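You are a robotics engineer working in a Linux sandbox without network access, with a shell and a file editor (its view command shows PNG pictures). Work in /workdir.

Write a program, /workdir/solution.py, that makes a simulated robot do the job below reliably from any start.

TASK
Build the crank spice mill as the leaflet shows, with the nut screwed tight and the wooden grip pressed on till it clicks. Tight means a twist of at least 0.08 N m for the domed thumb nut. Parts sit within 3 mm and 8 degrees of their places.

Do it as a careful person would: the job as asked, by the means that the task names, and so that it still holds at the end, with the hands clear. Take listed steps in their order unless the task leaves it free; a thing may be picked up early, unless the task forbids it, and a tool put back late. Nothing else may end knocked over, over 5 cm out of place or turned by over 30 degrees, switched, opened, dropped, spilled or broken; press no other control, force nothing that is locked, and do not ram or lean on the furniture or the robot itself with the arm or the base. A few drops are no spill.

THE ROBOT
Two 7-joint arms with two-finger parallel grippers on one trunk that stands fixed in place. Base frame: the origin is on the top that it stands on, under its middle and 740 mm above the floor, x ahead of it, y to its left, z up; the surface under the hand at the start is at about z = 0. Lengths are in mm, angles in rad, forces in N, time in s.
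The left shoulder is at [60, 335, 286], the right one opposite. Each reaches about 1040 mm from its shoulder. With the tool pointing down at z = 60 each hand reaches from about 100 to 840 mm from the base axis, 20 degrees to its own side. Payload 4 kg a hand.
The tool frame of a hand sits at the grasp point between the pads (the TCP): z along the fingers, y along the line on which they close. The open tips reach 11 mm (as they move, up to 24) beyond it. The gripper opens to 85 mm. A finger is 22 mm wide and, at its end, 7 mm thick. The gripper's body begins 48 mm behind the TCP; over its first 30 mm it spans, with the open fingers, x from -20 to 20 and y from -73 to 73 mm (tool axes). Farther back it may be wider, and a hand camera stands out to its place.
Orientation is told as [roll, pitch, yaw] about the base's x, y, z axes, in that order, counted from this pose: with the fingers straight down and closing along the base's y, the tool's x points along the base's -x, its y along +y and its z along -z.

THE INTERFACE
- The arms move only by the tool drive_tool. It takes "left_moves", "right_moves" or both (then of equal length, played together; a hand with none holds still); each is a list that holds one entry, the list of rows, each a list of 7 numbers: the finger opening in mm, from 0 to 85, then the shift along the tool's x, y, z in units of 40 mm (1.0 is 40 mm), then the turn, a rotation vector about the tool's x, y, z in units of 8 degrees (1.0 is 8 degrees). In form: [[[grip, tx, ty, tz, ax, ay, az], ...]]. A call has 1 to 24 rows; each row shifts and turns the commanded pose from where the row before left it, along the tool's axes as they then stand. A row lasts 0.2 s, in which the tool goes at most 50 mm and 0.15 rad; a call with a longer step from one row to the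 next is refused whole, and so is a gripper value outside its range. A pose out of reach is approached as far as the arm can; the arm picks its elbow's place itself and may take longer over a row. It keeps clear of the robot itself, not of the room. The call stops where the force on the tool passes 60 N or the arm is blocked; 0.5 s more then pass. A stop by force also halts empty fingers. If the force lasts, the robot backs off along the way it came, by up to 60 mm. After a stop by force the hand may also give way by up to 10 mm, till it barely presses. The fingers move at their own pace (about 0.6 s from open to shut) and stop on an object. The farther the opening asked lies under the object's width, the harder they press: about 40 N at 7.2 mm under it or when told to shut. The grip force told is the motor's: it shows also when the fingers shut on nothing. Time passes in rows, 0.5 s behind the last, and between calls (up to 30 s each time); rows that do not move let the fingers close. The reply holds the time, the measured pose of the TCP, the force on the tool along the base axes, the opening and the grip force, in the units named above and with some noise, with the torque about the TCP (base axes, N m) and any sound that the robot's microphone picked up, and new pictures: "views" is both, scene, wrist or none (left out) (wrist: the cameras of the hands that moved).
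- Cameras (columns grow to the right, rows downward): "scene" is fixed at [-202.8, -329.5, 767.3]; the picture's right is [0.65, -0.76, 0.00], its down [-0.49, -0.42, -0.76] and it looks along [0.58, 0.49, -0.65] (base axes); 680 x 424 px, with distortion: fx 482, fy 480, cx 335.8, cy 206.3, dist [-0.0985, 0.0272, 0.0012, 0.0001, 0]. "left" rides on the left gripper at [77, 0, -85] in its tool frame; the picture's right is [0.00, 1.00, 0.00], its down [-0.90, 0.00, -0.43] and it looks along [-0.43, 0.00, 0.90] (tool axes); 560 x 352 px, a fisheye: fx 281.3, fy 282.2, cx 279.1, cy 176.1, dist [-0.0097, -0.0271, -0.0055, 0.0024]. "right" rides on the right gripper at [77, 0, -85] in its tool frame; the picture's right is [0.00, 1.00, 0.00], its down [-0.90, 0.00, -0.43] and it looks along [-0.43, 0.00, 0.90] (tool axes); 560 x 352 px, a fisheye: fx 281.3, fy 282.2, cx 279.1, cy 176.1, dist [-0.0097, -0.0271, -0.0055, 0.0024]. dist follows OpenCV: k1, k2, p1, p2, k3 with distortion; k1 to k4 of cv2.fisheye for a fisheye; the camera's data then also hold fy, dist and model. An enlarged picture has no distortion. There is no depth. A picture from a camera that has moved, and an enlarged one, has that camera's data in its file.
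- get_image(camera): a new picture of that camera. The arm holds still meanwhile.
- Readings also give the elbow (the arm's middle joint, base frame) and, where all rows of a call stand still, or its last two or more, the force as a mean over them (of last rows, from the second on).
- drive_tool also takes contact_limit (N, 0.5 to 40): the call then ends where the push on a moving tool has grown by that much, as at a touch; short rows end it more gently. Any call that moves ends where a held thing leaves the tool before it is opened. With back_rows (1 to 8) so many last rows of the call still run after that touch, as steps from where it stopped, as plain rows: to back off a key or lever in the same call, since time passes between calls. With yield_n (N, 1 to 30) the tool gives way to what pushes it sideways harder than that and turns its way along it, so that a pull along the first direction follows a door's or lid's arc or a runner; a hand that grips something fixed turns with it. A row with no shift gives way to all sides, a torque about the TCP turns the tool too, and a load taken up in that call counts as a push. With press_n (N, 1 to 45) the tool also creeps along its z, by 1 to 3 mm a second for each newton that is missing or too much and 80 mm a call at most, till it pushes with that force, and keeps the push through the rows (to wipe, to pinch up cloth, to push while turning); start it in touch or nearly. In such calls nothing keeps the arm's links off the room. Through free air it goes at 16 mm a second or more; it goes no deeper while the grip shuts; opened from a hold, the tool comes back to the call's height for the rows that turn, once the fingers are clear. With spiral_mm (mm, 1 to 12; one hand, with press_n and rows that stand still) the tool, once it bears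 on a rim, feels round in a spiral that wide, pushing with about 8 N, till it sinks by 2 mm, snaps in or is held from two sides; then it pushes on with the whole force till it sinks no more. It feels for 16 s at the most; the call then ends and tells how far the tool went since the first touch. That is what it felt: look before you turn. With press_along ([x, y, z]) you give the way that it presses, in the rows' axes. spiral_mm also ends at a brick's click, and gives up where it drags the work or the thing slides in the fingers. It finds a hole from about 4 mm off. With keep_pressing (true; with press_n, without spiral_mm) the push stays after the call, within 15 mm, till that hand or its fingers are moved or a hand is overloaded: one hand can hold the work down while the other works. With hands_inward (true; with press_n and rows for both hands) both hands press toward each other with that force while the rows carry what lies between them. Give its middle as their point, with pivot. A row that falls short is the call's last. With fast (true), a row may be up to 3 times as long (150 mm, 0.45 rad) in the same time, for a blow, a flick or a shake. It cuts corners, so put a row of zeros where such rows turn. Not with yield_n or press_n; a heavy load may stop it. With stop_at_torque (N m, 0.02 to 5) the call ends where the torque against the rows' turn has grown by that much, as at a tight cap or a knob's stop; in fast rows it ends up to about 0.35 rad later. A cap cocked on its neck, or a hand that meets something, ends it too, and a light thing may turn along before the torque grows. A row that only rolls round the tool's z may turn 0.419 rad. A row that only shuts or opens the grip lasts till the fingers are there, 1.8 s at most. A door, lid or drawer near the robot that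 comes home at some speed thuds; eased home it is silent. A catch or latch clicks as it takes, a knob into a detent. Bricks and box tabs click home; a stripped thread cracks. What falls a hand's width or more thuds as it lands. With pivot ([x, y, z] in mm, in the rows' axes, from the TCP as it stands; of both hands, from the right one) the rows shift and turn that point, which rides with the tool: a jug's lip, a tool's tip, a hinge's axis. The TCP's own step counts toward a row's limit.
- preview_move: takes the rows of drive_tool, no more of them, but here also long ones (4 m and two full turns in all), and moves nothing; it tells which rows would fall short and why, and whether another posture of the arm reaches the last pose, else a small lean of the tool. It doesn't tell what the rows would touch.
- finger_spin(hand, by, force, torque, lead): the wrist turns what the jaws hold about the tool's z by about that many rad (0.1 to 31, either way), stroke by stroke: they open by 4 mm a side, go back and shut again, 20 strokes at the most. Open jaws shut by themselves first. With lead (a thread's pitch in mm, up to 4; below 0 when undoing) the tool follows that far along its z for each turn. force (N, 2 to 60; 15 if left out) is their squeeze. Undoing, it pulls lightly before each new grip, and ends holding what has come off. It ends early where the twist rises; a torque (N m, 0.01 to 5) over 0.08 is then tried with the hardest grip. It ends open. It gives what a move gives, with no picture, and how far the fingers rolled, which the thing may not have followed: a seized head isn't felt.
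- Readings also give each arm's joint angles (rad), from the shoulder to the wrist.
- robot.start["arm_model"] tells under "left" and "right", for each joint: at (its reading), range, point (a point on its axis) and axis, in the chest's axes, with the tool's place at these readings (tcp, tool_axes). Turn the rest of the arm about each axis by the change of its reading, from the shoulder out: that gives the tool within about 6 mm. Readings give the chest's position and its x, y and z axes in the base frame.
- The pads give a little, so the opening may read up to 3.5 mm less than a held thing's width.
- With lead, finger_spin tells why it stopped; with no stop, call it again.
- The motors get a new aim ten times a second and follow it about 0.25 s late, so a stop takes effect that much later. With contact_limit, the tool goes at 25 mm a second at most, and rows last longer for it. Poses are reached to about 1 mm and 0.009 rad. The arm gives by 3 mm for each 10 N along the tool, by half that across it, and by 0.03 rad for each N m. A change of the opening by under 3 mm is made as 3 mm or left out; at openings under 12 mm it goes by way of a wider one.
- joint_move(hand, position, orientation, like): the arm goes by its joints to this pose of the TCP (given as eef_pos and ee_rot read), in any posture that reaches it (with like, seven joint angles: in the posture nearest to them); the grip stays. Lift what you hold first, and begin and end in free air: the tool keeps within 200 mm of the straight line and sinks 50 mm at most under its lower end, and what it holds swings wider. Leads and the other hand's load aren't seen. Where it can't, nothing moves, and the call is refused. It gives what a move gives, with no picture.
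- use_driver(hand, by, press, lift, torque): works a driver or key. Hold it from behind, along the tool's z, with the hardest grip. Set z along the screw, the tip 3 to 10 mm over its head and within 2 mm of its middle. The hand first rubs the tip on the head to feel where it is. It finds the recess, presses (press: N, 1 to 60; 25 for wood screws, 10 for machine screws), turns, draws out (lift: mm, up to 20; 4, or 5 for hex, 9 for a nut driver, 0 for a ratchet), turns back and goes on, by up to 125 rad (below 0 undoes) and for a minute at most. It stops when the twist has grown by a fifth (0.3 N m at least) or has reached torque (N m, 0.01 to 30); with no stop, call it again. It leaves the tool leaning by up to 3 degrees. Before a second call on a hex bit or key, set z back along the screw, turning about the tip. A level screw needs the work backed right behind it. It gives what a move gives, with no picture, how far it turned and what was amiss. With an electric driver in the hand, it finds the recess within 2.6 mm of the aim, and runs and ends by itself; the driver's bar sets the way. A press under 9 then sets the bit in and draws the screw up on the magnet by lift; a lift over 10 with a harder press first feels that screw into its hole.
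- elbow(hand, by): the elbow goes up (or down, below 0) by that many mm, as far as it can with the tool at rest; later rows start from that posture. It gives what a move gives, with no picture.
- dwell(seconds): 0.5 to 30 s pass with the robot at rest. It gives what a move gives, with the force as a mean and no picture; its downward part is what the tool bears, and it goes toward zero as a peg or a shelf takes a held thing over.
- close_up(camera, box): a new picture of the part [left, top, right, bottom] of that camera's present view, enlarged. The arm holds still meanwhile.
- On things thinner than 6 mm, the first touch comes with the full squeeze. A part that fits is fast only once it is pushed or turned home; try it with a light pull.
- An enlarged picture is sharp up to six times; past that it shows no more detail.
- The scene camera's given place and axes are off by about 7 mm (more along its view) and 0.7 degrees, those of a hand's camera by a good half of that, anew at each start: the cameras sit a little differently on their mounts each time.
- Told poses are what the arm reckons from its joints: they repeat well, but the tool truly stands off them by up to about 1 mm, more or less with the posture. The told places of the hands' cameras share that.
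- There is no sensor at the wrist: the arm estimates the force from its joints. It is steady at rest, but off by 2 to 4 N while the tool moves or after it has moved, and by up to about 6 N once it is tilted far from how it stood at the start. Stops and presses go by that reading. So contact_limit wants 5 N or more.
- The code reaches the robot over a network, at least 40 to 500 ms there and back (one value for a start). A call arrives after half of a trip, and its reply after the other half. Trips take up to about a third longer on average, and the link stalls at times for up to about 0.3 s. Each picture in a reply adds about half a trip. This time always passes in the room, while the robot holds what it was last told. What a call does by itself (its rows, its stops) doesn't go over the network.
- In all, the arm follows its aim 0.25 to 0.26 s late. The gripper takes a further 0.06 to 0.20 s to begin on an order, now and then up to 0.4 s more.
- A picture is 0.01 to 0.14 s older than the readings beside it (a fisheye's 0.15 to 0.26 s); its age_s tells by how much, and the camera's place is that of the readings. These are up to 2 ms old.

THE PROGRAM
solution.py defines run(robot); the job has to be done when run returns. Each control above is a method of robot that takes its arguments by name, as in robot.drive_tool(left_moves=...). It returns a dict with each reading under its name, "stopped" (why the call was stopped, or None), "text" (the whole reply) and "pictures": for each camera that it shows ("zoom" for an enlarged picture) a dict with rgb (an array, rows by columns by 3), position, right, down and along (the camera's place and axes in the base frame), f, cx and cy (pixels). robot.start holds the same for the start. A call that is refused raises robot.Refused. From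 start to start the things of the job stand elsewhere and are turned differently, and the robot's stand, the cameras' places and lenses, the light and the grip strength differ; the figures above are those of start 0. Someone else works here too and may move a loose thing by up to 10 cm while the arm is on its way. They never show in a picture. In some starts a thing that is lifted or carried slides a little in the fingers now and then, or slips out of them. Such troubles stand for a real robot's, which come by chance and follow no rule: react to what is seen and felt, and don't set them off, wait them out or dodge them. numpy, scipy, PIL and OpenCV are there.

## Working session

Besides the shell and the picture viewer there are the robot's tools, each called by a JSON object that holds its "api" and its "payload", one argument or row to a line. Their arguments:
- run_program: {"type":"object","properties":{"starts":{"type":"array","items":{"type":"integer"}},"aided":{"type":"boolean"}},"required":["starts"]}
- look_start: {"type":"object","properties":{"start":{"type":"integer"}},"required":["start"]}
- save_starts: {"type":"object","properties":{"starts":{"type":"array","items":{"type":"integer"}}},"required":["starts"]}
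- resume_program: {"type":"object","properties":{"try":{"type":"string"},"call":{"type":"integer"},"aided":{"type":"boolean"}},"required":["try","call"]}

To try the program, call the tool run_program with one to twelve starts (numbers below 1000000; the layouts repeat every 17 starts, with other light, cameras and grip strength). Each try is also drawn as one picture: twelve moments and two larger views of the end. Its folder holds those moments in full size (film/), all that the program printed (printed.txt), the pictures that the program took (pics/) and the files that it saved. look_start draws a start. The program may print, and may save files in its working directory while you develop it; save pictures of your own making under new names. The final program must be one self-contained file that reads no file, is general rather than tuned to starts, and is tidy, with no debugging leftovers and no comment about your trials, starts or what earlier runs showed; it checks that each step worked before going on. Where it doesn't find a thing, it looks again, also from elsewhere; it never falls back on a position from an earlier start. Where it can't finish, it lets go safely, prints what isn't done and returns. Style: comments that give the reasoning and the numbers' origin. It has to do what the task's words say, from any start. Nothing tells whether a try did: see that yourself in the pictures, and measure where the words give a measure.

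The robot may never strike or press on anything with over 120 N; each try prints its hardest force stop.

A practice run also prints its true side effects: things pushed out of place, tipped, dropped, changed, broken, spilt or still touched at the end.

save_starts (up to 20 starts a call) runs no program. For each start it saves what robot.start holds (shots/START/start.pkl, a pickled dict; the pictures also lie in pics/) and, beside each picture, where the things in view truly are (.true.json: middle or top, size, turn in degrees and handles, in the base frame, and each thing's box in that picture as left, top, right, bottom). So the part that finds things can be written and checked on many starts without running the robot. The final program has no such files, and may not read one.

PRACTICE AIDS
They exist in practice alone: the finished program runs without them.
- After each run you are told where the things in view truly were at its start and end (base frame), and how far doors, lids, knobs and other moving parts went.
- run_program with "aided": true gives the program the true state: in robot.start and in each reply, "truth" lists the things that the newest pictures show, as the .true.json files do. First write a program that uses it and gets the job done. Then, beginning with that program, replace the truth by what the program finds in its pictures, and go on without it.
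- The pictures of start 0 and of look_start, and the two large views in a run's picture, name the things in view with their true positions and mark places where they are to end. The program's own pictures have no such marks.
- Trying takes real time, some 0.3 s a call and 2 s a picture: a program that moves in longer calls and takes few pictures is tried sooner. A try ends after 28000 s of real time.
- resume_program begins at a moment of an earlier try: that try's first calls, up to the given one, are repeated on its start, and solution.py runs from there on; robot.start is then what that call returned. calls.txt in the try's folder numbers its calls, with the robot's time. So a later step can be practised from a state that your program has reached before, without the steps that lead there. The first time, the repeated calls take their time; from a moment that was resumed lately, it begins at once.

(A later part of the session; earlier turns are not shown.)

```bash
cd /workdir; cat dev/p9c*.py
```

```text
# ======================================================================================
# Taking things up and setting them down
# ======================================================================================

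TOUCH = 6.0  # N; the force reading wanders by up to 4 N in a move
PAD = 11.0  # half a pad's width; things are held that far in from the fingertips as well
LEANS = (0, -0.25, 0.25, -0.45, 0.45, -0.65, 0.65)
# The yaws and leans at which a turned part that lies on its side is taken from above. With
# the first two it can be stood up, as the camera clears the bench both before and after.
FROM_ABOVE = ((0, -0.72), (np.pi, 0.85), (0, -1.2), (np.pi, 1.2), (0, -1.57), (np.pi, 1.57),
              (0, -1.9), (np.pi, 1.9), (0, -2.4), (np.pi, 2.4))
RESTING = 1.5  # the cost of setting a thing down to take it anew, against strain and lean
# How wide a round thing is where it is pinched, and how far over its foot the fingertips
# end: that keeps them off what it will sit on.
PINCHES = {"ring burr": (52, 20.5), "cover": (24, 15.5), "collar": (18, 2.5),
           "setting ring": (35, 2), "nut": (23.3, 2), "grip": (27.8, 10)}
# How far a held thing may have slid along, and turned about, these axes: the level one in the
# pads' plane, the line on which they close, and the one along which its weight pulls.
SLIP = (1.0, 0.4, 3.0, 0.015, 0.1, 0.015)
RUN_UP = Box((-60, 60), (-195, 0), (6, 60))  # the room that the drawer needs before the body

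Grasp = collections.namedtuple("Grasp", "cost tool width")


def pinch(point, yaw, lean, width, cost=0.0):
    """A grasp with the pads' middle over a point and their lowest corner at its height."""
    axes = downward(yaw, lean)
    pad = np.add(point, PAD * (np.cos(lean) + abs(np.sin(lean))) * UP)
    return Grasp(cost + abs(lean), pose(axes, pad - (tip_reach(width) - PAD) * axes[:, 2]), width)


def grasps(name, toppled=False):
    """The ways to take a thing; the tool's poses are in the thing's frame."""
    if name == "hopper":  # wider than the jaws: pinch its rim, along the slope of its wall
        return [Grasp(0.0, pose(turn(np.cross(UP, outward) * 0.33) @ downward(yaw),
                                45 * outward + 47.2 * UP), 6.7)
                for yaw in circle(16)
                for outward in (level(yaw + np.pi / 2), level(yaw - np.pi / 2))]
    if name == "body":  # between the hole in its top and one of its sides
        return [Grasp(0.0, pose(downward(side + yaw), 35.6 * level(side) + 89 * UP), 34.5)
                for side in circle(4) for yaw in (-np.pi / 2, np.pi / 2)]
    if name == "drawer":  # just behind its front, as it goes in, or else where it balances
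        found = [pinch([0, y, height], yaw, lean, 78, 0.1 * (y < 42) + 0.5 * (height > 8))
                 for height in (8, 17)  # the higher grasps clear a tray's rim
                 for lean in LEANS for y in (14, 28, 42) for yaw in (-np.pi / 2, np.pi / 2)]
        # Where the hand has no room over it, it can be fetched out by one of its walls.
        walls = (0, 84, 0), (-37, 42, np.pi / 2), (37, 42, np.pi / 2)
        return found + [pinch([x, y, 10], along + yaw, lean, 4.0, RESTING)
                        for x, y, along in walls for yaw in (0, np.pi) for lean in LEANS]
    if name == "spindle" and toppled:  # by its shaft, where that is well off the bench
        return [pinch([0, 0, 62], yaw, lean, 8.0) for yaw, lean in FROM_ABOVE]
    if name == "spindle":  # by its square
        return [pinch([0, 0, 127], yaw, lean, 5.9) for yaw in circle(4) for lean in LEANS[:5]]
    if name == "crank":  # best by its eye, with its whole length in the camera's view
        found = [pinch([x, 0, height], yaw, lean, 11.6 if x else 17.8,
                       x / 100 + 0.15 * (bool(x) == bool(yaw)) + 0.2 * height)
                 for x in (0, 28, 44, 58) for yaw in (0, np.pi) for lean in LEANS
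                 for height in (1.0, 2.5)]
        # Where it lies along a rim or rolled against one, it can be fetched out by its pin.
        return found + [pinch([PIN[0], 0, height], yaw, lean, 6.0, 0.6 + height / 20)
                        for yaw in (-np.pi / 2, np.pi / 2) for height in (7.5, 13)
                        for lean in ((-0.8, 0.8) if toppled else LEANS)]
    width, height = PINCHES[name]
    return [pinch(height * UP, yaw, lean, width, RESTING * (abs(lean) > LYING))
            for yaw, lean in (FROM_ABOVE if toppled else itertools.product(circle(24), LEANS))]


def rough_grasps(name, frame):
    """The last resort for a turned part that has rolled against something: from straight above
    at any turn, best by its ends. It may turn in the jaws, and has to be set down again."""
    cloud, middle = carry(frame, SHAPES[name].cloud), carry(frame, SHAPES[name].middle)
    found = []
    for aside, depth in itertools.product(circle(16), (8, 4)):
        closing = heading(frame[:3, 2]) + aside
        across = (cloud - middle) @ level(closing)
        point = middle + (across.max() + across.min()) / 2 * level(closing) - depth * UP
        grasp = pinch(point, closing - np.pi / 2, 0.0, np.ptp(across),
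                      4 * RESTING + abs(np.sin(2 * aside)) + 4 / depth)
        found.append(grasp._replace(tool=inverse(frame) @ grasp.tool))
    return [grasp for grasp in found if grasp.width < WIDE_OPEN - 7]


def retreat(tool, opening, points):
    """The step back along the fingers that puts their tips 12 mm over these points, or so far
    short of them."""
    beyond = points - carry(tool, tip_reach(opening) * UP)
    over = (12 + beyond[:, 2].max()) / max(-tool[2, 2], 0.01)
    return pose(None, -min(over, 12 - np.min(beyond @ tool[:3, 2])) * UP)


def tightness(room):
    """The cost of working with so many mm to spare."""
    return np.inf if room < 1.0 else max(0.0, 8 - room) / 7


class Load:
    """A thing in a gripper. `hold` is its pose in the tool's frame."""

    def __init__(self, arm, name, home, view):
        self.arm, self.name, self.shape = arm, name, SHAPES[name]
        self.home, self.width = home, arm.width
        self.hold = self.taken = inverse(arm.pose) @ home
        # One picture tells distance poorly, but with much the same error each time. So later
        # fits are compared with this one, made while the thing still stands at a known height.
        self.seen = self.fitted(view)

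    @property
    def frame(self):
        return self.arm.pose @ self.hold

    def lost(self):
        return self.arm.width < self.width - 2.5

    def bounds(self):
        return Placed(self.shape.box, self.hold[:3, 3], self.hold[:3, :3])

    def fitted(self, view, drop=0.0, swing=0.0):
        """The fit, in the tool's frame, of the thing after a slide by about `drop` mm or a swing
        by about that angle. The hopper swings about its rim, the rest in the pads' plane."""
        closing = view.tool[:3, 1]
        across = unit(np.cross(closing, UP))
        axes = np.stack([across, closing, np.cross(across, closing)], axis=1)
        on_rim = self.name == "hopper"
        pads = carry(view.tool, (tip_reach(self.width) - PAD) * UP)
        start = (pose(turn(swing * (across if on_rim else closing)), pads - drop * axes[:, 2])
                 @ shifted(view.tool @ self.taken, -pads))
        found = fit(self.shape, start, [view], range(6), 1.5, axes=axes,
                    sway=np.multiply(SLIP, [1, 3, 1, 3, 1, 1] if on_rim else 1))
        found.frame = inverse(view.tool) @ found.frame
        return found

    def check(self):
        """Look whether the thing has slid in the fingers, and follow it if it has."""
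        view = self.arm.zoom(self.shape.surround(self.frame))
        found = self.fitted(view)
        # Edges that lie close together can pass for each other, so a slide has to fit better,
        # and a swing better still.
        swings = itertools.product((0, 3), (-0.2, -0.13, -0.07, 0.07, 0.13, 0.2))
        for margin, moves in ((0.08, [(drop, 0) for drop in range(-6, 22, 3)]), (0.13, swings)):
            other = max((self.fitted(view, *move) for move in moves), key=share_of)
            found = other if other.share > found.share + margin else found
        if found.share < 0.5 * self.seen.share:
            raise Trouble(f"the {self.name} doesn't show in the fingers as it did")
        before, after = (carry(each.frame, self.shape.cloud) for each in (self.seen, found))
        across = np.cross(after - before, unit(before - self.arm.mount[:3, 3]))
        slid = np.linalg.norm(across, axis=1).mean() > 0.5
        self.hold = found.frame @ inverse(self.seen.frame) @ self.taken if slid else self.taken


class Handler(Finder):
    """Picks things up so that they can be used, if need be by way of a rest on the bench."""

    def __init__(self, robot):
        super().__init__(robot)
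        self.site = None  # the body's pose for the building
        self.tried = []  # the grasps of the present step, as (arm, the tool's pose)

    def seating(self, arm, name, hold, width):
        """The cost of putting a thing that is held so in its place, and its poses on the way."""
        raise NotImplementedError

    def loose(self):
        """The things that may be moved out of the way; the spindle needs its socket."""
        return [name for name in self.places
                if name not in ("spindle", "body", *FURNITURE, *self.built)]

    def reaching(self, arm, tool):
        """The cost of taking something with the tool there: near, upright grasps are best, and
        one that has just been tried gives way to others."""
        if arm.strain(tool) > STRAIN_LIMIT:
            return np.inf
        gaps = [gap(tool, earlier) for other, earlier in self.tried if other is arm]
        return (arm.effort(tool) + 2 * max(0, angle_between(tool[:3, 2], -UP) - 0.7)
                + sum(0.6 if angle < 0.4 else 0.2 for distance, angle in gaps if distance < 50))

    def plan(self, name, for_use, without=()):
        """The best (arm, grasp, opening) for a thing, or None."""
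        frame, best = self.places[name], (np.inf, None)
        toppled = tilt(frame) > LYING
        obstacles = {arm: self.obstacles(arm, (name, *without)) for arm in self.rig.arms}
        ways = grasps(name, toppled)
        ways += rough_grasps(name, frame) if toppled and name in PINCHES else []
        options = [(grasp.cost + self.reaching(arm, frame @ grasp.tool), arm, grasp)
                   for arm in self.rig.arms for grasp in ways]
        for cost, arm, grasp in sorted(options, key=cost_of):
            if cost >= best[0]:
                break
            tool = frame @ grasp.tool
            lack = max(0, 0.6 - self.headroom(gripper(grasp.width), tool))
            if lack > 9 * toppled:  # a toppled thing may be taken nearer to the pads' edges
                continue
            tool = shifted(tool, lack * UP)
            grasp = grasp._replace(tool=inverse(frame) @ tool)
            squeeze, opening = min(
                (extra + tightness(self.clearance(gripper(opening) + gripper(grasp.width)[4:],
                                                  tool, obstacles[arm])), opening)
                for spare, extra in ((15, 0), (7, 0.2))
                for opening in [min(WIDE_OPEN, grasp.width + spare)])
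            before = tool @ retreat(tool, opening, carry(frame, SHAPES[name].cloud))
            cost += (squeeze + 0.5 * max(0, arm.strain(shifted(tool, 80 * UP)) - 0.5)
                     + tightness(self.clearance(gripper(WIDE_OPEN), before, obstacles[arm])))
            if for_use and cost < best[0]:
                cost += min(RESTING * (1 + len(self.tried)),
                            self.seating(arm, name, inverse(grasp.tool), grasp.width)[0])
            if cost < best[0]:
                best = cost, (arm, grasp, opening)
        return best[1]

    def blocker(self, name, plan):
        """The loose thing that lies on this one or leaves no room for the fingers, if any."""
        shape, frame = SHAPES[name], self.places[name]
        loose = [other for other in self.loose() if other != name]
        for other in loose if name in PINCHES else ():
            points = carry(self.places[other], SHAPES[other].cloud) - carry(frame, shape.middle)
            if np.any(np.linalg.norm(points[points[:, 2] > 0, :2], axis=1) < shape.high[0] - 1):
                return other
        if plan is None:
            for other in sorted(loose, key=lambda other: gap(frame, self.places[other])[0])[:2]:
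                if self.plan(name, False, [other]):
                    return other
            raise Trouble(f"no hand can get at the {name}")
        return None

    def pick(self, name, for_use=True):
        """Take a thing up, and return the arm that holds it."""
        if name not in self.places:
            self.seek(name)
        plan = self.plan(name, for_use)
        if plan:  # measure it with the camera of the hand that takes it, and from the same side
            self.locate(name, plan[0], heading(-(self.places[name] @ plan[1].tool)[:3, 0]))
        else:
            self.locate(name)
        plan = self.plan(name, for_use)
        blocker = self.blocker(name, plan)
        if blocker and for_use:
            self.set_down(self.pick(blocker, False))
            return self.pick(name)
        if plan is None:
            raise Trouble(f"no hand can get at the {name}")
        arm, grasp, opening = plan
        self.tried.append((arm, self.places[name] @ grasp.tool))
        self.grasp(name, arm, grasp, opening)
        arm.go(shifted(arm.aim, 25 * UP), step=8)
        return arm

    def grasp(self, name, arm, grasp, opening):
        shape = SHAPES[name]

        def glance(frame, doubt, free=SLIDE):
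            view = arm.zoom(shape.surround(frame))
            found = fit(shape, frame, [view], free, doubt, self.bench.neighbours(name, frame),
                        sway=(3, 3, 1.5, 0.1, 0.1, 0.1))
            if found.share < 0.7 * SIGHTED:
                raise Trouble(f"the {name} is not where it was measured")
            return found.frame, view

        tool = self.places[name] @ grasp.tool
        back = retreat(tool, opening, carry(self.places[name], shape.cloud))
        self.travel(arm, tool @ back, opening)
        self.places[name], _ = glance(self.places[name], 2.0)
        tool = self.places[name] @ grasp.tool
        arm.go(tool @ back, rest=1)
        arm.settle(tool @ back, within=0.6)
        if arm.drive(arm.aim @ inverse(back), step=4, contact_limit=TOUCH + 2, rest=1):
            arm.go(arm.aim @ back, step=10)
            raise Trouble(f"the fingers met something on their way down to the {name}")
        arm.settle(tool, within=0.4)
        arm.jaws(grasp.width - 8 if name == "drawer" else 0)
        try:
            lying = tilt(self.places[name]) > LYING  # then it may turn its narrow way
            if not -max(3.5, 0.3 * grasp.width * lying) < arm.width - grasp.width < 2.5:
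                raise Trouble(f"the jaws shut to {arm.width:.1f} mm on the {name}")
            free = {"crank": range(6), "spindle": SLIDE + TILT, "drawer": SLIDE + SWIVEL,
                    "body": SLIDE + SWIVEL}.get(name, SLIDE)
            free = range(6) if tilt(self.places[name]) > ASKEW else free
            frame, view = glance(arm.pose @ inverse(grasp.tool), 1.5, free)
        except Trouble:
            arm.jaws(opening)
            arm.go(arm.aim @ back, step=10)
            raise
        arm.load = Load(arm, name, frame, view)
        del self.places[name]

    def lower(self, arm, by, step=2.5):
        """Go straight down till a touch. True if there was one."""
        stopped = arm.drive(shifted(arm.aim, -by * UP), step=step, contact_limit=TOUCH, rest=2)
        self.still_held(arm)
        return bool(stopped)

    def still_held(self, arm):
        if arm.load and arm.load.lost():
            raise Trouble(f"the {arm.load.name} has slipped out of the fingers")

    def release(self, arm):
        """Let go, and draw the fingers back along themselves till they are clear of the thing."""
        load, frame = arm.load, arm.load.frame
        arm.jaws(load.width + 11)
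        self.places[load.name], arm.load = frame, None
        arm.go(arm.aim @ retreat(arm.aim, arm.opening, carry(frame, load.shape.cloud)),
               step=10, rest=2)

    def resting_place(self, arm, takers):
        """A free place from which one of these arms easily takes the held thing again. What
        can't be stood up as it is held is laid down with room for a grasp that allows it, or
        else just as it lay."""
        load, best = arm.load, (np.inf, None)
        stances = [] if load.name == "spindle" else [pose()]  # it stands only in its socket
        if tilt(load.home) > ASKEW:
            stances += [shifted(stance, -3 * UP) for stance in toppled_stances(load.name)[:1]]
        if tilt(load.home) > LYING and load.name in PINCHES:
            as_it_lay = pose(load.home[:3, :3])
            stances.append(shifted(as_it_lay, -lowest(load.shape, as_it_lay) * UP))
        if not stances:
            return load.home
        body, obstacles = self.places["body"], self.obstacles(arm)
        if load.name != "drawer" and "drawer" not in self.built:
            obstacles = np.vstack([obstacles, carry(self.site, RUN_UP.surface(15.0))])
        blocks, outline = gripper(min(WIDE_OPEN, load.width + 11)), [load.shape.box]

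        def standing_up(frame):
            tools = [frame @ grasp.tool for grasp in grasps(load.name, True)[:2]]
            costs = [min(self.reaching(taker, tool) for taker in takers)
                     + tightness(self.clearance(gripper(60), tool, obstacles) - 10)
                     for tool in tools]
            return 2 * RESTING + min(4 * RESTING, *costs)

        ahead = body[:3, 3] - [170, 0, 0]
        spots = [np.array([x, body[1, 3] + aside, 0]) for x in range(150, 451, 30)
                 for aside in range(-330, 331, 30)]
        costs = [np.linalg.norm(spot - ahead) / 600 + min(
            taker.effort(pose(downward(taker.easy_yaw(spot)), spot + 25 * UP))
            for taker in takers) for spot in spots]
        options = sorted(zip(costs, spots), key=cost_of)
        for stance, (cost, spot) in itertools.product(stances, options):
            lying, centring = tilt(stance) > LYING, carry(stance, load.shape.middle) * [-1, -1, 0]
            for yaw in circle(12) if cost + 0.3 + 2 * RESTING * lying < best[0] else ():
                frame = (pose(about_z(yaw), spot + self.bench.floor(spot) * UP)
                         @ shifted(stance, centring))
                tool = frame @ inverse(load.hold)
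                total = cost + self.reaching(arm, tool)
                if total < best[0] and self.headroom(blocks, tool) > -1:
                    total += tightness(min(self.clearance(outline, frame, obstacles) - 20,
                                           self.clearance(blocks, tool, obstacles)))
                    total += standing_up(frame) if lying and total < best[0] else 0
                    best = min(best, (total, frame), key=cost_of)
        if best[1] is None:
            raise Trouble(f"there is no room to set the {load.name} down")
        return best[1]

    def set_down(self, arm, takers=()):
        name, frame = arm.load.name, self.resting_place(arm, takers or self.rig.arms)
        hover = shifted(frame, 20 * UP)
        self.travel(arm, hover @ inverse(arm.load.hold))
        arm.load.check()
        arm.go(hover @ inverse(arm.load.hold), rest=1)
        self.lower(arm, 21)
        self.release(arm)
        self.places[name] = frame  # one that has touched early by a corner has settled since

    def fetch(self, name):
        """Get a thing into a hand that can put it in its place. Returns that arm."""
        for _ in range(4):
            arm = next((arm for arm in self.rig.arms if arm.load), None) or self.pick(name)
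            load = arm.load
            # What lay askew is measured better once it has been stood up, if it can stand.
            steady = tilt(load.home) < ASKEW or name in ("spindle", "crank")
            if (load.name == name and steady
                    and self.seating(arm, name, load.hold, load.width)[0] < np.inf):
                return arm
            self.set_down(arm, [taker for taker in self.rig.arms if load.name == name and any(
                self.seating(taker, name, inverse(grasp.tool), grasp.width)[0] < 1
                for grasp in grasps(name)[:28])])
        raise Trouble(f"the {name} can't be taken in a way that suits its place")
```

```bash
cd /workdir; cat dev/p7*.py dev/p8*.py dev/p9b*.py
```

```text
# ======================================================================================
# The things on the bench. All sizes were measured in enlarged pictures. A thing's frame
# stands in the middle of its foot, with z up.
# ======================================================================================

def square(half, low, high):
    return Box((-half, half), (-half, half), (low, high))


def rod(radius, low, high, chamfer=0.0):
    top = [(radius, high - chamfer), (radius - chamfer, high)] if chamfer else [(radius, high)]
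    return Lathe([(0, low), (radius, low), *top, (0, high)])


def washer(radius, height):
    """A part that slides on the 8 mm shaft: a 9 mm hole and chamfers of 1 mm."""
    return Lathe([(4.5, 1), (5.5, 0), (radius - 1, 0), (radius, 1), (radius, height - 1),
                  (radius - 1, height), (5.5, height), (4.5, height - 1)])


def tray(width, rim, rests=()):
    """Of a tray only the rim and the rests show edges; its walls slope into its floor."""
    bars = [Box((-width / 2, width / 2), (side * 150, side * 147), (rim - 1.5, rim))
            for side in (-1, 1)]
    bars += [Box((side * width / 2, side * (width / 2 - 3)), (-150, 150), (rim - 1.5, rim))
             for side in (-1, 1)]
    blocks = [Box((x - 3.5, x + 3.5), (85, 116), (TRAY_FLOOR, 12.5)) for x in rests]
    return Shape(bars + blocks, spacing=8.0, grain=0.8)


TRAY_FLOOR = 4.0
TRAYS = ("burr tray", "crank tray")
FURNITURE = (*TRAYS, "leaflet")
SPINDLE_TOP = 146.6
PIN = np.array([78.0, 0.0, 24.0])  # the tip of the crank's pin
CRANK_PIN = Placed(Lathe([(0, 5.7), (3, 5.7), (3, 22), (1.9, 24), (0, 24)]), [PIN[0], 0, 0])
SPINDLE_END = [square(2.95, 125.5, 135.8), rod(2.5, 135.8, SPINDLE_TOP, 1)]
KNOB = Lathe([(0, 7.6), (3.7, 7.6), (3.7, 16), (6, 16), (7.8, 18), (7.8, 24), (6, 26), (0, 26)])
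KNOB_WIDTH, KNOB_MIDDLE = 15.6, np.array([0.0, -21.0, 20.0])  # in the drawer's frame
SHAPES = {
    # The drawer's mouth is on the body's -y side.
    "body": Shape([square(62, 0, 12), square(50, 12, 76), square(54, 76, 86)],
                  [rod(20.4, 76, 86), Box((-40, 40), (-50, 40), (12, 47.4)), square(40, 47.4, 76)],
                  spacing=3.0),
    # The drawer's frame stands at the back face of its front plate; it slides in along y.
    "drawer": Shape([Box((-39, 39), (0, 86), (0, 31.4)), Box((-43.8, 43.8), (-7.6, 0), (0, 38.8)),
                     Placed(KNOB, [0, 0, 20], turn([np.pi / 2, 0, 0]))],
                    [Box((-35.2, 35.2), (0, 82), (4, 31.4))], spacing=3.0, grain=0.3),
    "ring burr": Shape([Lathe([(15, 0), (19.8, 0), (19.8, 18), (26, 18), (26, 29.2), (25.2, 30),
                               (15.8, 30), (15, 29.2)])]),
    "spindle": Shape([rod(3, 0, 10), Lathe([(0, 10), (13.3, 10), (13.3, 18), (5.5, 39), (0, 39)]),
                      rod(4, 39, 125.5, 1), *SPINDLE_END]),
    "hopper": Shape([Lathe([(27, 0), (29.8, 0), (29.8, 11.5), (46, 39.5), (46, 49.2), (45.2, 50),
                            (43.7, 50), (43.7, 40), (27, 12)])], spacing=3.0),
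    "cover": Shape([Lathe([(4.5, 0), (42, 0), (42, 6), (46, 6), (46, 8), (12, 14.2), (12, 25.2),
                           (11.2, 26), (5.3, 26), (4.5, 25.2)])], spacing=3.0),
    "collar": Shape([washer(9, 12)], spacing=1.0),
    "setting ring": Shape([washer(17.6, 10)], spacing=1.5, grain=0.25),
    # The crank's frame stands under its eye, with x toward the pin.
    "crank": Shape([square(8.9, 0, 8), Box((8.9, 85.8), (-5.8, 5.8), (0.3, 5.7)), CRANK_PIN],
                   [square(3.4, 0, 8)], spacing=1.5, grain=0.2),
    "nut": Shape([Lathe([(0, 0), (11.6, 0), (11.6, 11.5), (11.1, 12.5), (9, 17.3), (5, 20),
                         (0, 20)])], spacing=1.0, grain=0.25),
    "grip": Shape([Lathe([(0, 0), (8.8, 0), (13, 8.4), (14, 19.4), (13.1, 26.4), (8, 32),
                          (0, 33)])], spacing=1.5, grain=0.25),
    "burr tray": tray(230, 16),
    "crank tray": tray(200, 13, rests=(-19.5, 34.5)),
    # The leaflet's frame stands under the middle of its lower edge; it leans back along y.
    "leaflet": Shape([Placed(Box((-210, 210), (0, 3), (0, 297)), [0, 0, 0], turn([-0.47, 0, 0]))],
                     spacing=10.0, grain=1.5),
}
# Two details that are measured by themselves, from close up.
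TIP = Shape([rod(4, 100, 125.5, 1), *SPINDLE_END], spacing=0.6)
CRANK_END = Shape([Box((50, 85.8), (-5.8, 5.8), (0.3, 5.7)), CRANK_PIN], spacing=0.7)

# After what turn about its z a thing looks the same again. Those left out are round.
PERIODS = {"body": np.pi / 2, "drawer": 2 * np.pi, "crank": 2 * np.pi, "burr tray": np.pi,
           "crank tray": np.pi, "leaflet": np.pi}

# By what angles a turned part may lean when it has toppled over, from the slopes of its
# outline. The first is the likeliest.
TOPPLED = {"ring burr": (1.5, 1.24, np.pi), "spindle": (1.655,), "hopper": (1.18,),
           "collar": (1.57,), "setting ring": (1.57,), "nut": (1.57, 2.04, 2.55, np.pi),
           "grip": (1.48, 2.31, np.pi)}

# Green less blue, in tones, as the least and the most. Steel measures 0.03 to 0.26, pale
# wood 0.29 to 0.45 and brass 0.40 to 0.83; the rest is room for the light's colour.
STEEL, WOOD, BRASS = (-0.15, 0.29), (0.22, 0.56), (0.33, 1.2)
HUES = {"drawer": WOOD, "grip": WOOD, "hopper": BRASS, "setting ring": BRASS, "nut": BRASS,
        "ring burr": STEEL, "cover": STEEL, "collar": STEEL, "crank": STEEL}
# Green itself, in tones, for the dark crank: it measures 4.0 to 4.8, and a tray 4.9 to 5.6.
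LIGHTEST = {"crank": 5.0}
# ======================================================================================
# What is known of the bench
# ======================================================================================

ASKEW = 0.1  # the tilt from which a thing no longer counts as standing
LYING = 0.9  # and that from which it lies on its side
# The share of its edges from which a thing is worth a closer look, counts as seen where it
# is expected, counts as found, and does so even in an odd colour, as polished metal may have.
# Close up, things give 0.43 and more, and look-alikes 0.31.
GLIMPSED, SIGHTED, CERTAIN, PLAIN = 0.25, 0.3, 0.37, 0.55
NEAR_EDGE = -30.0  # the bench ends just behind the robot's mast


def lowest(shape, frame):
    return carry(frame, shape.cloud)[:, 2].min()


def best_views(views, point, count=4):
    """The views that look down on a point most steeply."""
    def merit(view):
        pixel = view.project(point)
        clear = sample(clear_pixels(view), pixel[None, None])[0, 0] * view.shows(pixel)
        return clear * unit(view.camera[:3, 3] - point)[2]
    return [view for view in sorted(views, key=merit, reverse=True)[:count] if merit(view) > 0.3]


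def colours_fit(name, frame, views):
    """Whether most of what the views show at that place has the thing's colour."""
    if name not in HUES:
        return True
    points = carry(frame, SHAPES[name].top)
    if tilt(frame) > LYING:
        points = carry(frame, SHAPES[name].cloud)
        points = points[points[:, 2] >= np.percentile(points[:, 2], 75)]
    _, green, blue = np.vstack([sample(tones(view), view.project(points)[None])[0]
                                for view in views]).T
    least, most = HUES[name]
    return np.mean((least < green - blue) & (green - blue < most)
                   & (green < LIGHTEST.get(name, np.inf))) > 0.55


def stances(name):
    """The ways in which a thing may lie on the bench."""
    if name == "crank":  # flat, across something, or with either end up on a rim
        return [pose(turn([0, pitch, 0]), height * UP)
                for height, pitch in ((2, 0), (13, 0), (2, -0.3), (18, 0.25))]
    if name in FURNITURE:  # half a turn on from here, these face the robot
        return [pose(about_z(np.pi))]
    return [pose(None, 0 * UP if name == "body" else 3 * UP)]


def toppled_stances(name):
    """The likeliest ways in which a thing may lie after a fall, beside those."""
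    turns = [(0, TOPPLED[name][0], 0)] if name in TOPPLED else []
    turns += [(-1.7, 0, 0), (1.7, 0, 0)] * (name == "crank")
    frames = [pose(turn(vector)) for vector in turns]
    return [shifted(frame, (3 - lowest(SHAPES[name], frame)) * UP) for frame in frames]


def readings(name, frame):
    """The poses that a rough sighting of a thing could also stand for."""
    def about(point, *turns):
        return [frame @ pose(rotation, point) @ pose(None, np.negative(point))
                for rotation in turns]

    if name == "crank":  # it may lie on a rim, on a rest or on another part
        return about([38, 0, 3], *(about_z(end) @ turn([0, pitch, 0]) @ turn([roll, 0, 0])
                                   for end in (0, np.pi) for roll, pitch in
                                   ((0, 0), (0, 0.3), (0, -0.3), (0.7, 0), (-0.7, 0))))
    if name == "leaflet":  # its long level edges tell little of where it ends
        return [frame @ pose(None, [aside, 0, 0]) for aside in range(-210, 211, 15)]
    if name == "drawer":
        return [frame, *about([0, 36, 0], about_z(np.pi)), *about([0, 42, 0], about_z(np.pi))]
    return [frame]


class Bench:
    """Where the things stand, as last seen."""

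    def __init__(self):
        self.places = {}
        self.built = []  # the parts that are on the mill
        self.upset = set()  # the things that may have fallen or been knocked over
        self.socket = None  # where the spindle stood; what held it looks much like the collar

    def floor(self, point):
        """The height of what a thing would stand on there."""
        for name in self.places.keys() & TRAYS:
            if np.all(np.abs(carry(inverse(self.places[name]), point)[:2]) < SHAPES[name].high[:2]):
                return TRAY_FLOOR
        return 0.0

    def neighbours(self, name, frame):
        """The things that may hide some of this one, as (shape, frame): the higher they stand
        over it, the farther off they may be."""
        found = []
        for other in self.places.keys() - {name, *FURNITURE}:
            place = self.places[other]
            if name == "body" and other in self.built:  # these are wherever the body is
                place = shifted(place, (frame - self.places[name])[:3, 3])
            apart = carry(place, SHAPES[other].middle) - carry(frame, SHAPES[name].middle)
            if np.hypot(*apart[:2]) - 0.7 * apart[2] < SHAPES[name].reach + SHAPES[other].reach:
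                found.append((SHAPES[other], place))
        return found

    def landing(self, name, frame):
        """The pose in which a thing that falls straight down from this one first strikes."""
        while True:
            points = carry(frame, SHAPES[name].cloud)
            if points[:, 2].min() < self.floor(points.mean(axis=0)) + 1 or any(
                    shape.holds(carry(inverse(place), points), 1.2).any()
                    for shape, place in self.neighbours(name, frame)):
                return frame
            frame = shifted(frame, -UP)

    def tumbles(self, name, frame):
        """The poses in which a thing that has fallen may have come to rest about there:
        upright, leaning on a rim or on another part, or toppled over."""
        shape = SHAPES[name]
        over = carry(frame, shape.middle) + 12 * UP
        leans = [(0, 1), (0.22, 6)] + [(lean, 12 if lean < np.pi else 1)
                                       for lean in TOPPLED.get(name, [0.5])]
        turns = [turn(lean * level(bearing)) @ upright(frame, 0)[:3, :3]
                 for lean, count in leans for bearing in circle(count)]
        starts = [pose(axes, over - axes @ shape.middle) for axes in turns]
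        return [self.landing(name, shifted(start, max(0, -lowest(shape, start)) * UP))
                for start in starts]

    def ruled_out(self, name, frame):
        """Whether a thing with this pose would lie within another or off the bench, or be one
        of the drawings on the leaflet. That stands right behind the body and faces the robot."""
        if name == "leaflet":
            behind, aside, _ = frame[:3, 3] - self.places["body"][:3, 3]
            return behind < 80 or abs(aside) > 70 or frame[0, 1] < np.cos(0.2)
        if name in TRAYS:
            rim = carry(frame, SHAPES[name].cloud[::20])
            return np.mean([self.floor(point) > 0 for point in rim]) > 0.1
        if name == "collar" and self.socket is not None and gap(frame, self.socket)[0] < 12:
            return True
        points = carry(frame, SHAPES[name].top)
        if points[:, 0].mean() < NEAR_EDGE:
            return True
        if "leaflet" in self.places:
            aside, behind, _ = carry(inverse(self.places["leaflet"]), points.mean(axis=0))
            if abs(aside) > 540 or behind > (15 if abs(aside) < SHAPES["leaflet"].high[0] else 80):
                return True
        return any(np.mean(shape.holds(carry(inverse(place), points))) > 0.15
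                   for shape, place in self.neighbours(name, frame))

    def measure(self, name, frames, views, doubt):
        """The best fit of a thing that lies on the bench, from any of these poses."""
        shape, others = SHAPES[name], self.neighbours(name, frames[0])
        free, fits = SLIDE + SWIVEL * (name in PERIODS or name in self.upset), []
        for start in frames:
            if name == "crank":
                free = range(6)
            elif name not in FURNITURE and tilt(start) < ASKEW and start[2, 3] < 10:
                # It stands on the floor; the spindle's socket holds it 1 mm over that.
                start = upright(start, self.floor(carry(start, shape.middle)) + (name == "spindle"))
            fits.append(fit(shape, start, views, free, doubt, others))
        return max(fits, key=share_of)

    def measure_fallen(self, name, frame, views):
        """The same for a thing that may lie in any way. The first round finds its middle, and
        the second its attitude. A wrong one may suit one view well, so the worst view counts."""
        for doubt in (4.0, 2.0):
            found = max((self.measure(name, [start], views, doubt)
                         for start in (frame, *self.tumbles(name, frame))),
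                        key=lambda each: each.share + min(each.shares, default=0))
            frame = found.frame
        freer = fit(SHAPES[name], frame, views, range(6), 2.0, self.neighbours(name, frame))
        if freer.share > found.share + 0.06:  # with more freedoms any shape fits a little better
            found = freer
        if name not in PERIODS:  # a turned part is told with its y level
            axes = about_z(heading(found.frame[:3, 2])) @ turn([0, tilt(found.frame), 0])
            found.frame = pose(axes, found.frame[:3, 3])
        return found

    def sightings(self, name, chart):
        """Fits of a thing to the likeliest places on a chart, the best first: four places, or
        up to ten while none is certain, as a shaded rim may pass for a thing several times."""
        shape, found = SHAPES[name], []
        guesses = list(chart.guesses(shape, stances(name), PERIODS.get(name, 0)))
        if name in self.upset and toppled_stances(name):
            guesses += chart.guesses(shape, toppled_stances(name), 2 * np.pi)
        for score, frame in sorted(guesses, key=lambda guess: -guess[0]):
            views = best_views(chart.views, carry(frame, shape.middle))
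            starts = [start for start in readings(name, frame) if not self.ruled_out(name, start)]
            if views and starts and colours_fit(name, frame, views):
                sighting = self.measure(name, starts, views, 4.0)
                if not self.ruled_out(name, sighting.frame):
                    found.append((score + sighting.share, sighting))
            if len(found) >= (4 if any(each.share > CERTAIN for _, each in found) else 10):
                break
        return [sighting for _, sighting in sorted(found, key=lambda entry: -entry[0])]


# ======================================================================================
# Finding things
# ======================================================================================

# Looks at the body from which a hand camera's mount is worked out, as (roll, height, slant):
# rolling the hand shows a sideways offset, and two heights part it from a tilt.
MOUNT_LOOKS = ((0, 288, 0.3), (1.5, 288, 0.1), (1.5, 170, 0.35), (0, 170, 0.15),
               (-1.5, 170, 0.35), (-1.5, 288, 0.55))
# Spots that together show the bench, as x and the distance to either side of the body.
SURVEY_SPOTS = ((440, 230), (200, 120), (200, 330), (380, 400))
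OUTER_SPOTS = ((60, 180), (40, 450), (520, 330), (200, 0))
SURVEY_HEIGHT = 335.0
LEDGES = (86.0, 140.0)  # the body's top and the cover, on which a falling thing may stay
# Large and plain things are sought first, so that the small ones aren't found on them.
SEARCH_ORDER = (*FURNITURE, "drawer", "hopper", "cover", "spindle", "ring burr", "crank",
                "setting ring", "nut", "grip", "collar")
LINTEL = line_edge((-38, -50, 47.4), (38, -50, 47.4), 3.0)  # the top of the drawer's mouth


def fit_tip(frame, view, others=()):
    """The pose of an upright spindle by its tip, with the turn of its square. The tip has 3 mm
    of play and is only 5 mm thick, so one of its sides may be taken for the other. Such a fit
    reaches a share of 0.53, and the right one 0.6 to 0.8: search outward till that is met."""
    found = Fit(frame, [], [])
    for aside in sorted(itertools.product((0, -2, 2, -4, 4), repeat=2), key=np.linalg.norm):
        found = max(found, *(fit(TIP, shifted(frame, [*aside, 0]) @ pose(about_z(yaw)), [view],
                                 SLIDE + SWIVEL, 2.0, others)
                             for yaw in (0, -np.pi / 6, np.pi / 6)), key=share_of)
        if found.share > 0.6:
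            break
    if found.share < SIGHTED:
        raise Trouble("the spindle's tip doesn't show where it should")
    return found


class Finder(Mover):
    """Finds the things and measures where they stand."""

    def survey(self):
        """Find the body, calibrate both hand cameras on it, and chart the bench."""
        for arm in self.rig.arms:
            arm.mount = NOMINAL_MOUNT
        self.places["body"] = self.first_sight()
        middle = self.places["body"][:3, 3]
        if not self.parks:
            # Till it is found, the leaflet is taken to stand as close behind the body as it can.
            self.places["leaflet"] = pose(about_z(-np.pi / 2), middle + [90, 0, 0])
            self.middle = middle[1]
            self.leave_start()
        close, wide = [], []
        for arm in self.rig.arms:
            for roll, height, slant in MOUNT_LOOKS:
                close.append(self.look(arm, middle + 43 * UP, 95, height,
                                       arm.easy_yaw(middle) + roll, slant))
                wide += [arm.snap()] * (height > 250)
            wide += [self.overlook(arm, spot) for spot in self.spots(arm, SURVEY_SPOTS)]
        for doubt in (9.0, 2.0):
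            found = fit(SHAPES["body"], self.places["body"], close, SLIDE + SWIVEL, doubt,
                        calibrate=self.rig.arms)
            self.places["body"] = found.frame
        if np.sort(found.shares)[2] < SIGHTED:
            raise Trouble("the pictures of the body don't agree")
        chart = Chart(wide, (-50, self.middle - 440), (720, self.middle + 480))
        shares = {}
        for name in SEARCH_ORDER:
            for sighting in self.bench.sightings(name, chart)[:1]:
                if sighting.share > GLIMPSED:
                    self.places[name], shares[name] = sighting.frame, sighting.share
        # No hand goes down to the bench before it is known where everything lies.
        for name in SEARCH_ORDER:
            if name != "leaflet" and shares.get(name, 0) < (GLIMPSED if name in TRAYS else CERTAIN):
                self.locate(name)
        self.bench.socket = self.places["spindle"]

    def first_sight(self):
        """The body's rough place: where two pictures from uncalibrated cameras agree on it."""
        def pictures():
            yield View(self.rig.robot.get_image(camera="scene")["pictures"]["scene"])
            for roll, arm in itertools.product((0.0, 0.8, -0.8), self.rig.arms):
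                if self.parks:
                    yield self.overlook(arm, self.places["body"][:3, 3], roll)
                    continue
                if roll:  # a step toward the robot shows more of the bench, and uncovers it
                    arm.go(shifted(arm.aim, [-50, 0, 0]), rest=2)
                yield arm.snap()

        seen = []
        for view in pictures():
            chart = Chart([view], (100, -450), (620, 550))  # all that both arms reach well
            for sighting in self.bench.sightings("body", chart)[:1]:
                if sighting.share > SIGHTED:
                    if any(gap(sighting.frame, other)[0] < 40 for other in seen):
                        return sighting.frame
                    seen.append(sighting.frame)
        raise Trouble("the mill's body is not to be seen")

    def leave_start(self):
        """Swing both arms out to either side of the work, as far as the wall allows."""
        for arm in self.rig.arms:
            self.draw_in(arm)
        for arm in self.rig.arms:
            aside = max(np.copysign(230, arm.shoulder[1]), self.middle - 480 - arm.shoulder[1])
            self.parks[arm] = arm.hanging(np.arcsin(min(aside, 230) / 330), 330, PARK_HEIGHT)
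        for arm in self.rig.arms:
            arm.swing(self.parks[arm])

    def spots(self, arm, pattern):
        side = np.sign(arm.shoulder[1])
        return [np.array([x, self.middle + side * aside, 0]) for x, aside in pattern]

    def overlook(self, arm, spot, roll=0.0):
        """A wide picture of the bench round a spot."""
        self.face(arm, spot, 160, SURVEY_HEIGHT, arm.easy_yaw(spot) + roll, 0.2)
        return arm.snap()

    def inspect(self, name, frame, arm=None, yaw=None):
        """Measure a thing in close pictures, steep and slanting. True if it is there."""
        shape = SHAPES[name]
        middle = carry(frame, shape.middle)
        # A mill that has been shifted must not meet the fingertips: stay over its spindle.
        higher = 60 * (name == "body" and "spindle" in self.built)
        patch = middle, shape.reach + 12, 140 + shape.reach + higher
        arm = arm or self.viewer(*patch, None, 0.3)
        yaw = arm.easy_yaw(middle) if yaw is None else yaw
        looks = [(0, 0.15), (0, 0.5)]
        if name == "crank" or name in self.bench.upset:  # a free pose needs a third side
            looks.append((1.4, 0.45))
        views = [self.look(arm, *patch, yaw + roll, slant) for roll, slant in looks]
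        if name in self.bench.upset and name != "crank":
            found = self.bench.measure_fallen(name, frame, views)
        else:
            found = self.bench.measure(name, readings(name, frame), views, 3.0)
        # Where most of a shape is hidden, the few edges that are left can fit anything.
        needed = CERTAIN if colours_fit(name, found.frame, views) else PLAIN
        if (found.share < needed or min(found.shares) < 0.7 * SIGHTED
                or found.count < 40 * len(views)):
            return False
        if name == "spindle" and tilt(found.frame) < ASKEW:
            view = self.look(arm, carry(found.frame, 132 * UP), 22, 135, yaw, 0.5)
            found = fit_tip(found.frame, view)
        self.note(name, found.frame)
        return True

    def note(self, name, frame):
        """Record a thing's pose; what has been built onto the body goes along with it."""
        if name == "body":  # its sides look alike, so take the turn nearest to the last one
            old = self.places["body"]
            change = heading(frame[:3, 0]) - heading(old[:3, 0])
            frame = frame @ pose(about_z(wrap(change, np.pi / 2) - change))
            for part in self.built:
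                self.places[part] = frame @ inverse(old) @ self.places[part]
        self.places[name] = frame

    def seek(self, name, near=None):
        """Look for a thing round a place, then over the whole bench and also lying over."""
        if name != "body":
            self.places.pop(name, None)
        spots = [spot for pattern in (SURVEY_SPOTS, OUTER_SPOTS) for arm in self.rig.arms
                 for spot in self.spots(arm, pattern)] + [self.places["body"][:3, 3]]
        if near is not None:
            spots.sort(key=lambda spot: np.hypot(*(spot - near)[:2]))
            spots.insert(0, near * [1, 1, 0])
        for spot in spots:
            try:
                found = self.seek_round(name, spot)
                self.untangle()  # a look close to the shoulder may turn the arm over
                if found:
                    return
            except Trouble as trouble:
                print(f"looking for the {name}: {trouble}")
                self.recover()
            if name not in ("body", *FURNITURE):
                self.bench.upset.add(name)
        raise Trouble(f"the {name} is not to be found")

    def seek_round(self, name, spot):
        arm = self.viewer(spot, 160, SURVEY_HEIGHT, None, 0.2)
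        views = [self.overlook(arm, spot, roll) for roll in (-0.8, 0.8)]
        left_out = (name, *TRAYS, *self.built * (name == "body"))
        known = [carry(frame, SHAPES[other].cloud) for other, frame in self.places.items()
                 if other not in left_out] + self.pillars()
        charts = [Chart(views, spot[:2] - 230, spot[:2] + 230, 0.0, known)]
        mill = self.places["body"][:2, 3]
        if name in self.bench.upset and np.hypot(*(spot[:2] - mill)) < 150:
            charts += [Chart(views, mill - 80, mill + 80, floor, known)
                       for floor in LEDGES[:1 + ("cover" in self.built)]]
        sightings = [each for chart in charts for each in self.bench.sightings(name, chart)[:2]]
        return any(sighting.share > GLIMPSED and self.inspect(name, sighting.frame)
                   for sighting in sorted(sightings, key=share_of, reverse=True))

    def locate(self, name, arm=None, yaw=None):
        """Bring a thing's place up to date; it may have been moved."""
        if name not in self.places:
            self.seek(name)
        elif not self.inspect(name, self.places[name], arm, yaw):
            print(f"the {name} is not where it was")
            self.seek(name, self.places[name][:3, 3])

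    def shows_mouth(self, frame):
        """Whether the side of the body that is -y in this frame has the drawer's mouth."""
        middle = carry(frame, [0, -50, 30])
        view = self.look(None, middle, 60, 190, heading(frame[:3, 1]), 0.7)
        edges = Edges(view, carry(frame, LINTEL[:, :3]), LINTEL[:, 3:] @ frame[:3, :3].T, 4.0)
        # The mouth's top edge is borne out along 0.9 of its length; the wood's figure on a
        # plain side is less straight, and gives 0.4 at the most.
        return max(np.mean(edges.match(np.full(len(LINTEL), offset), 0.4)[1])
                   for offset in np.arange(-2, 2.1, 0.25)) > 0.62
```

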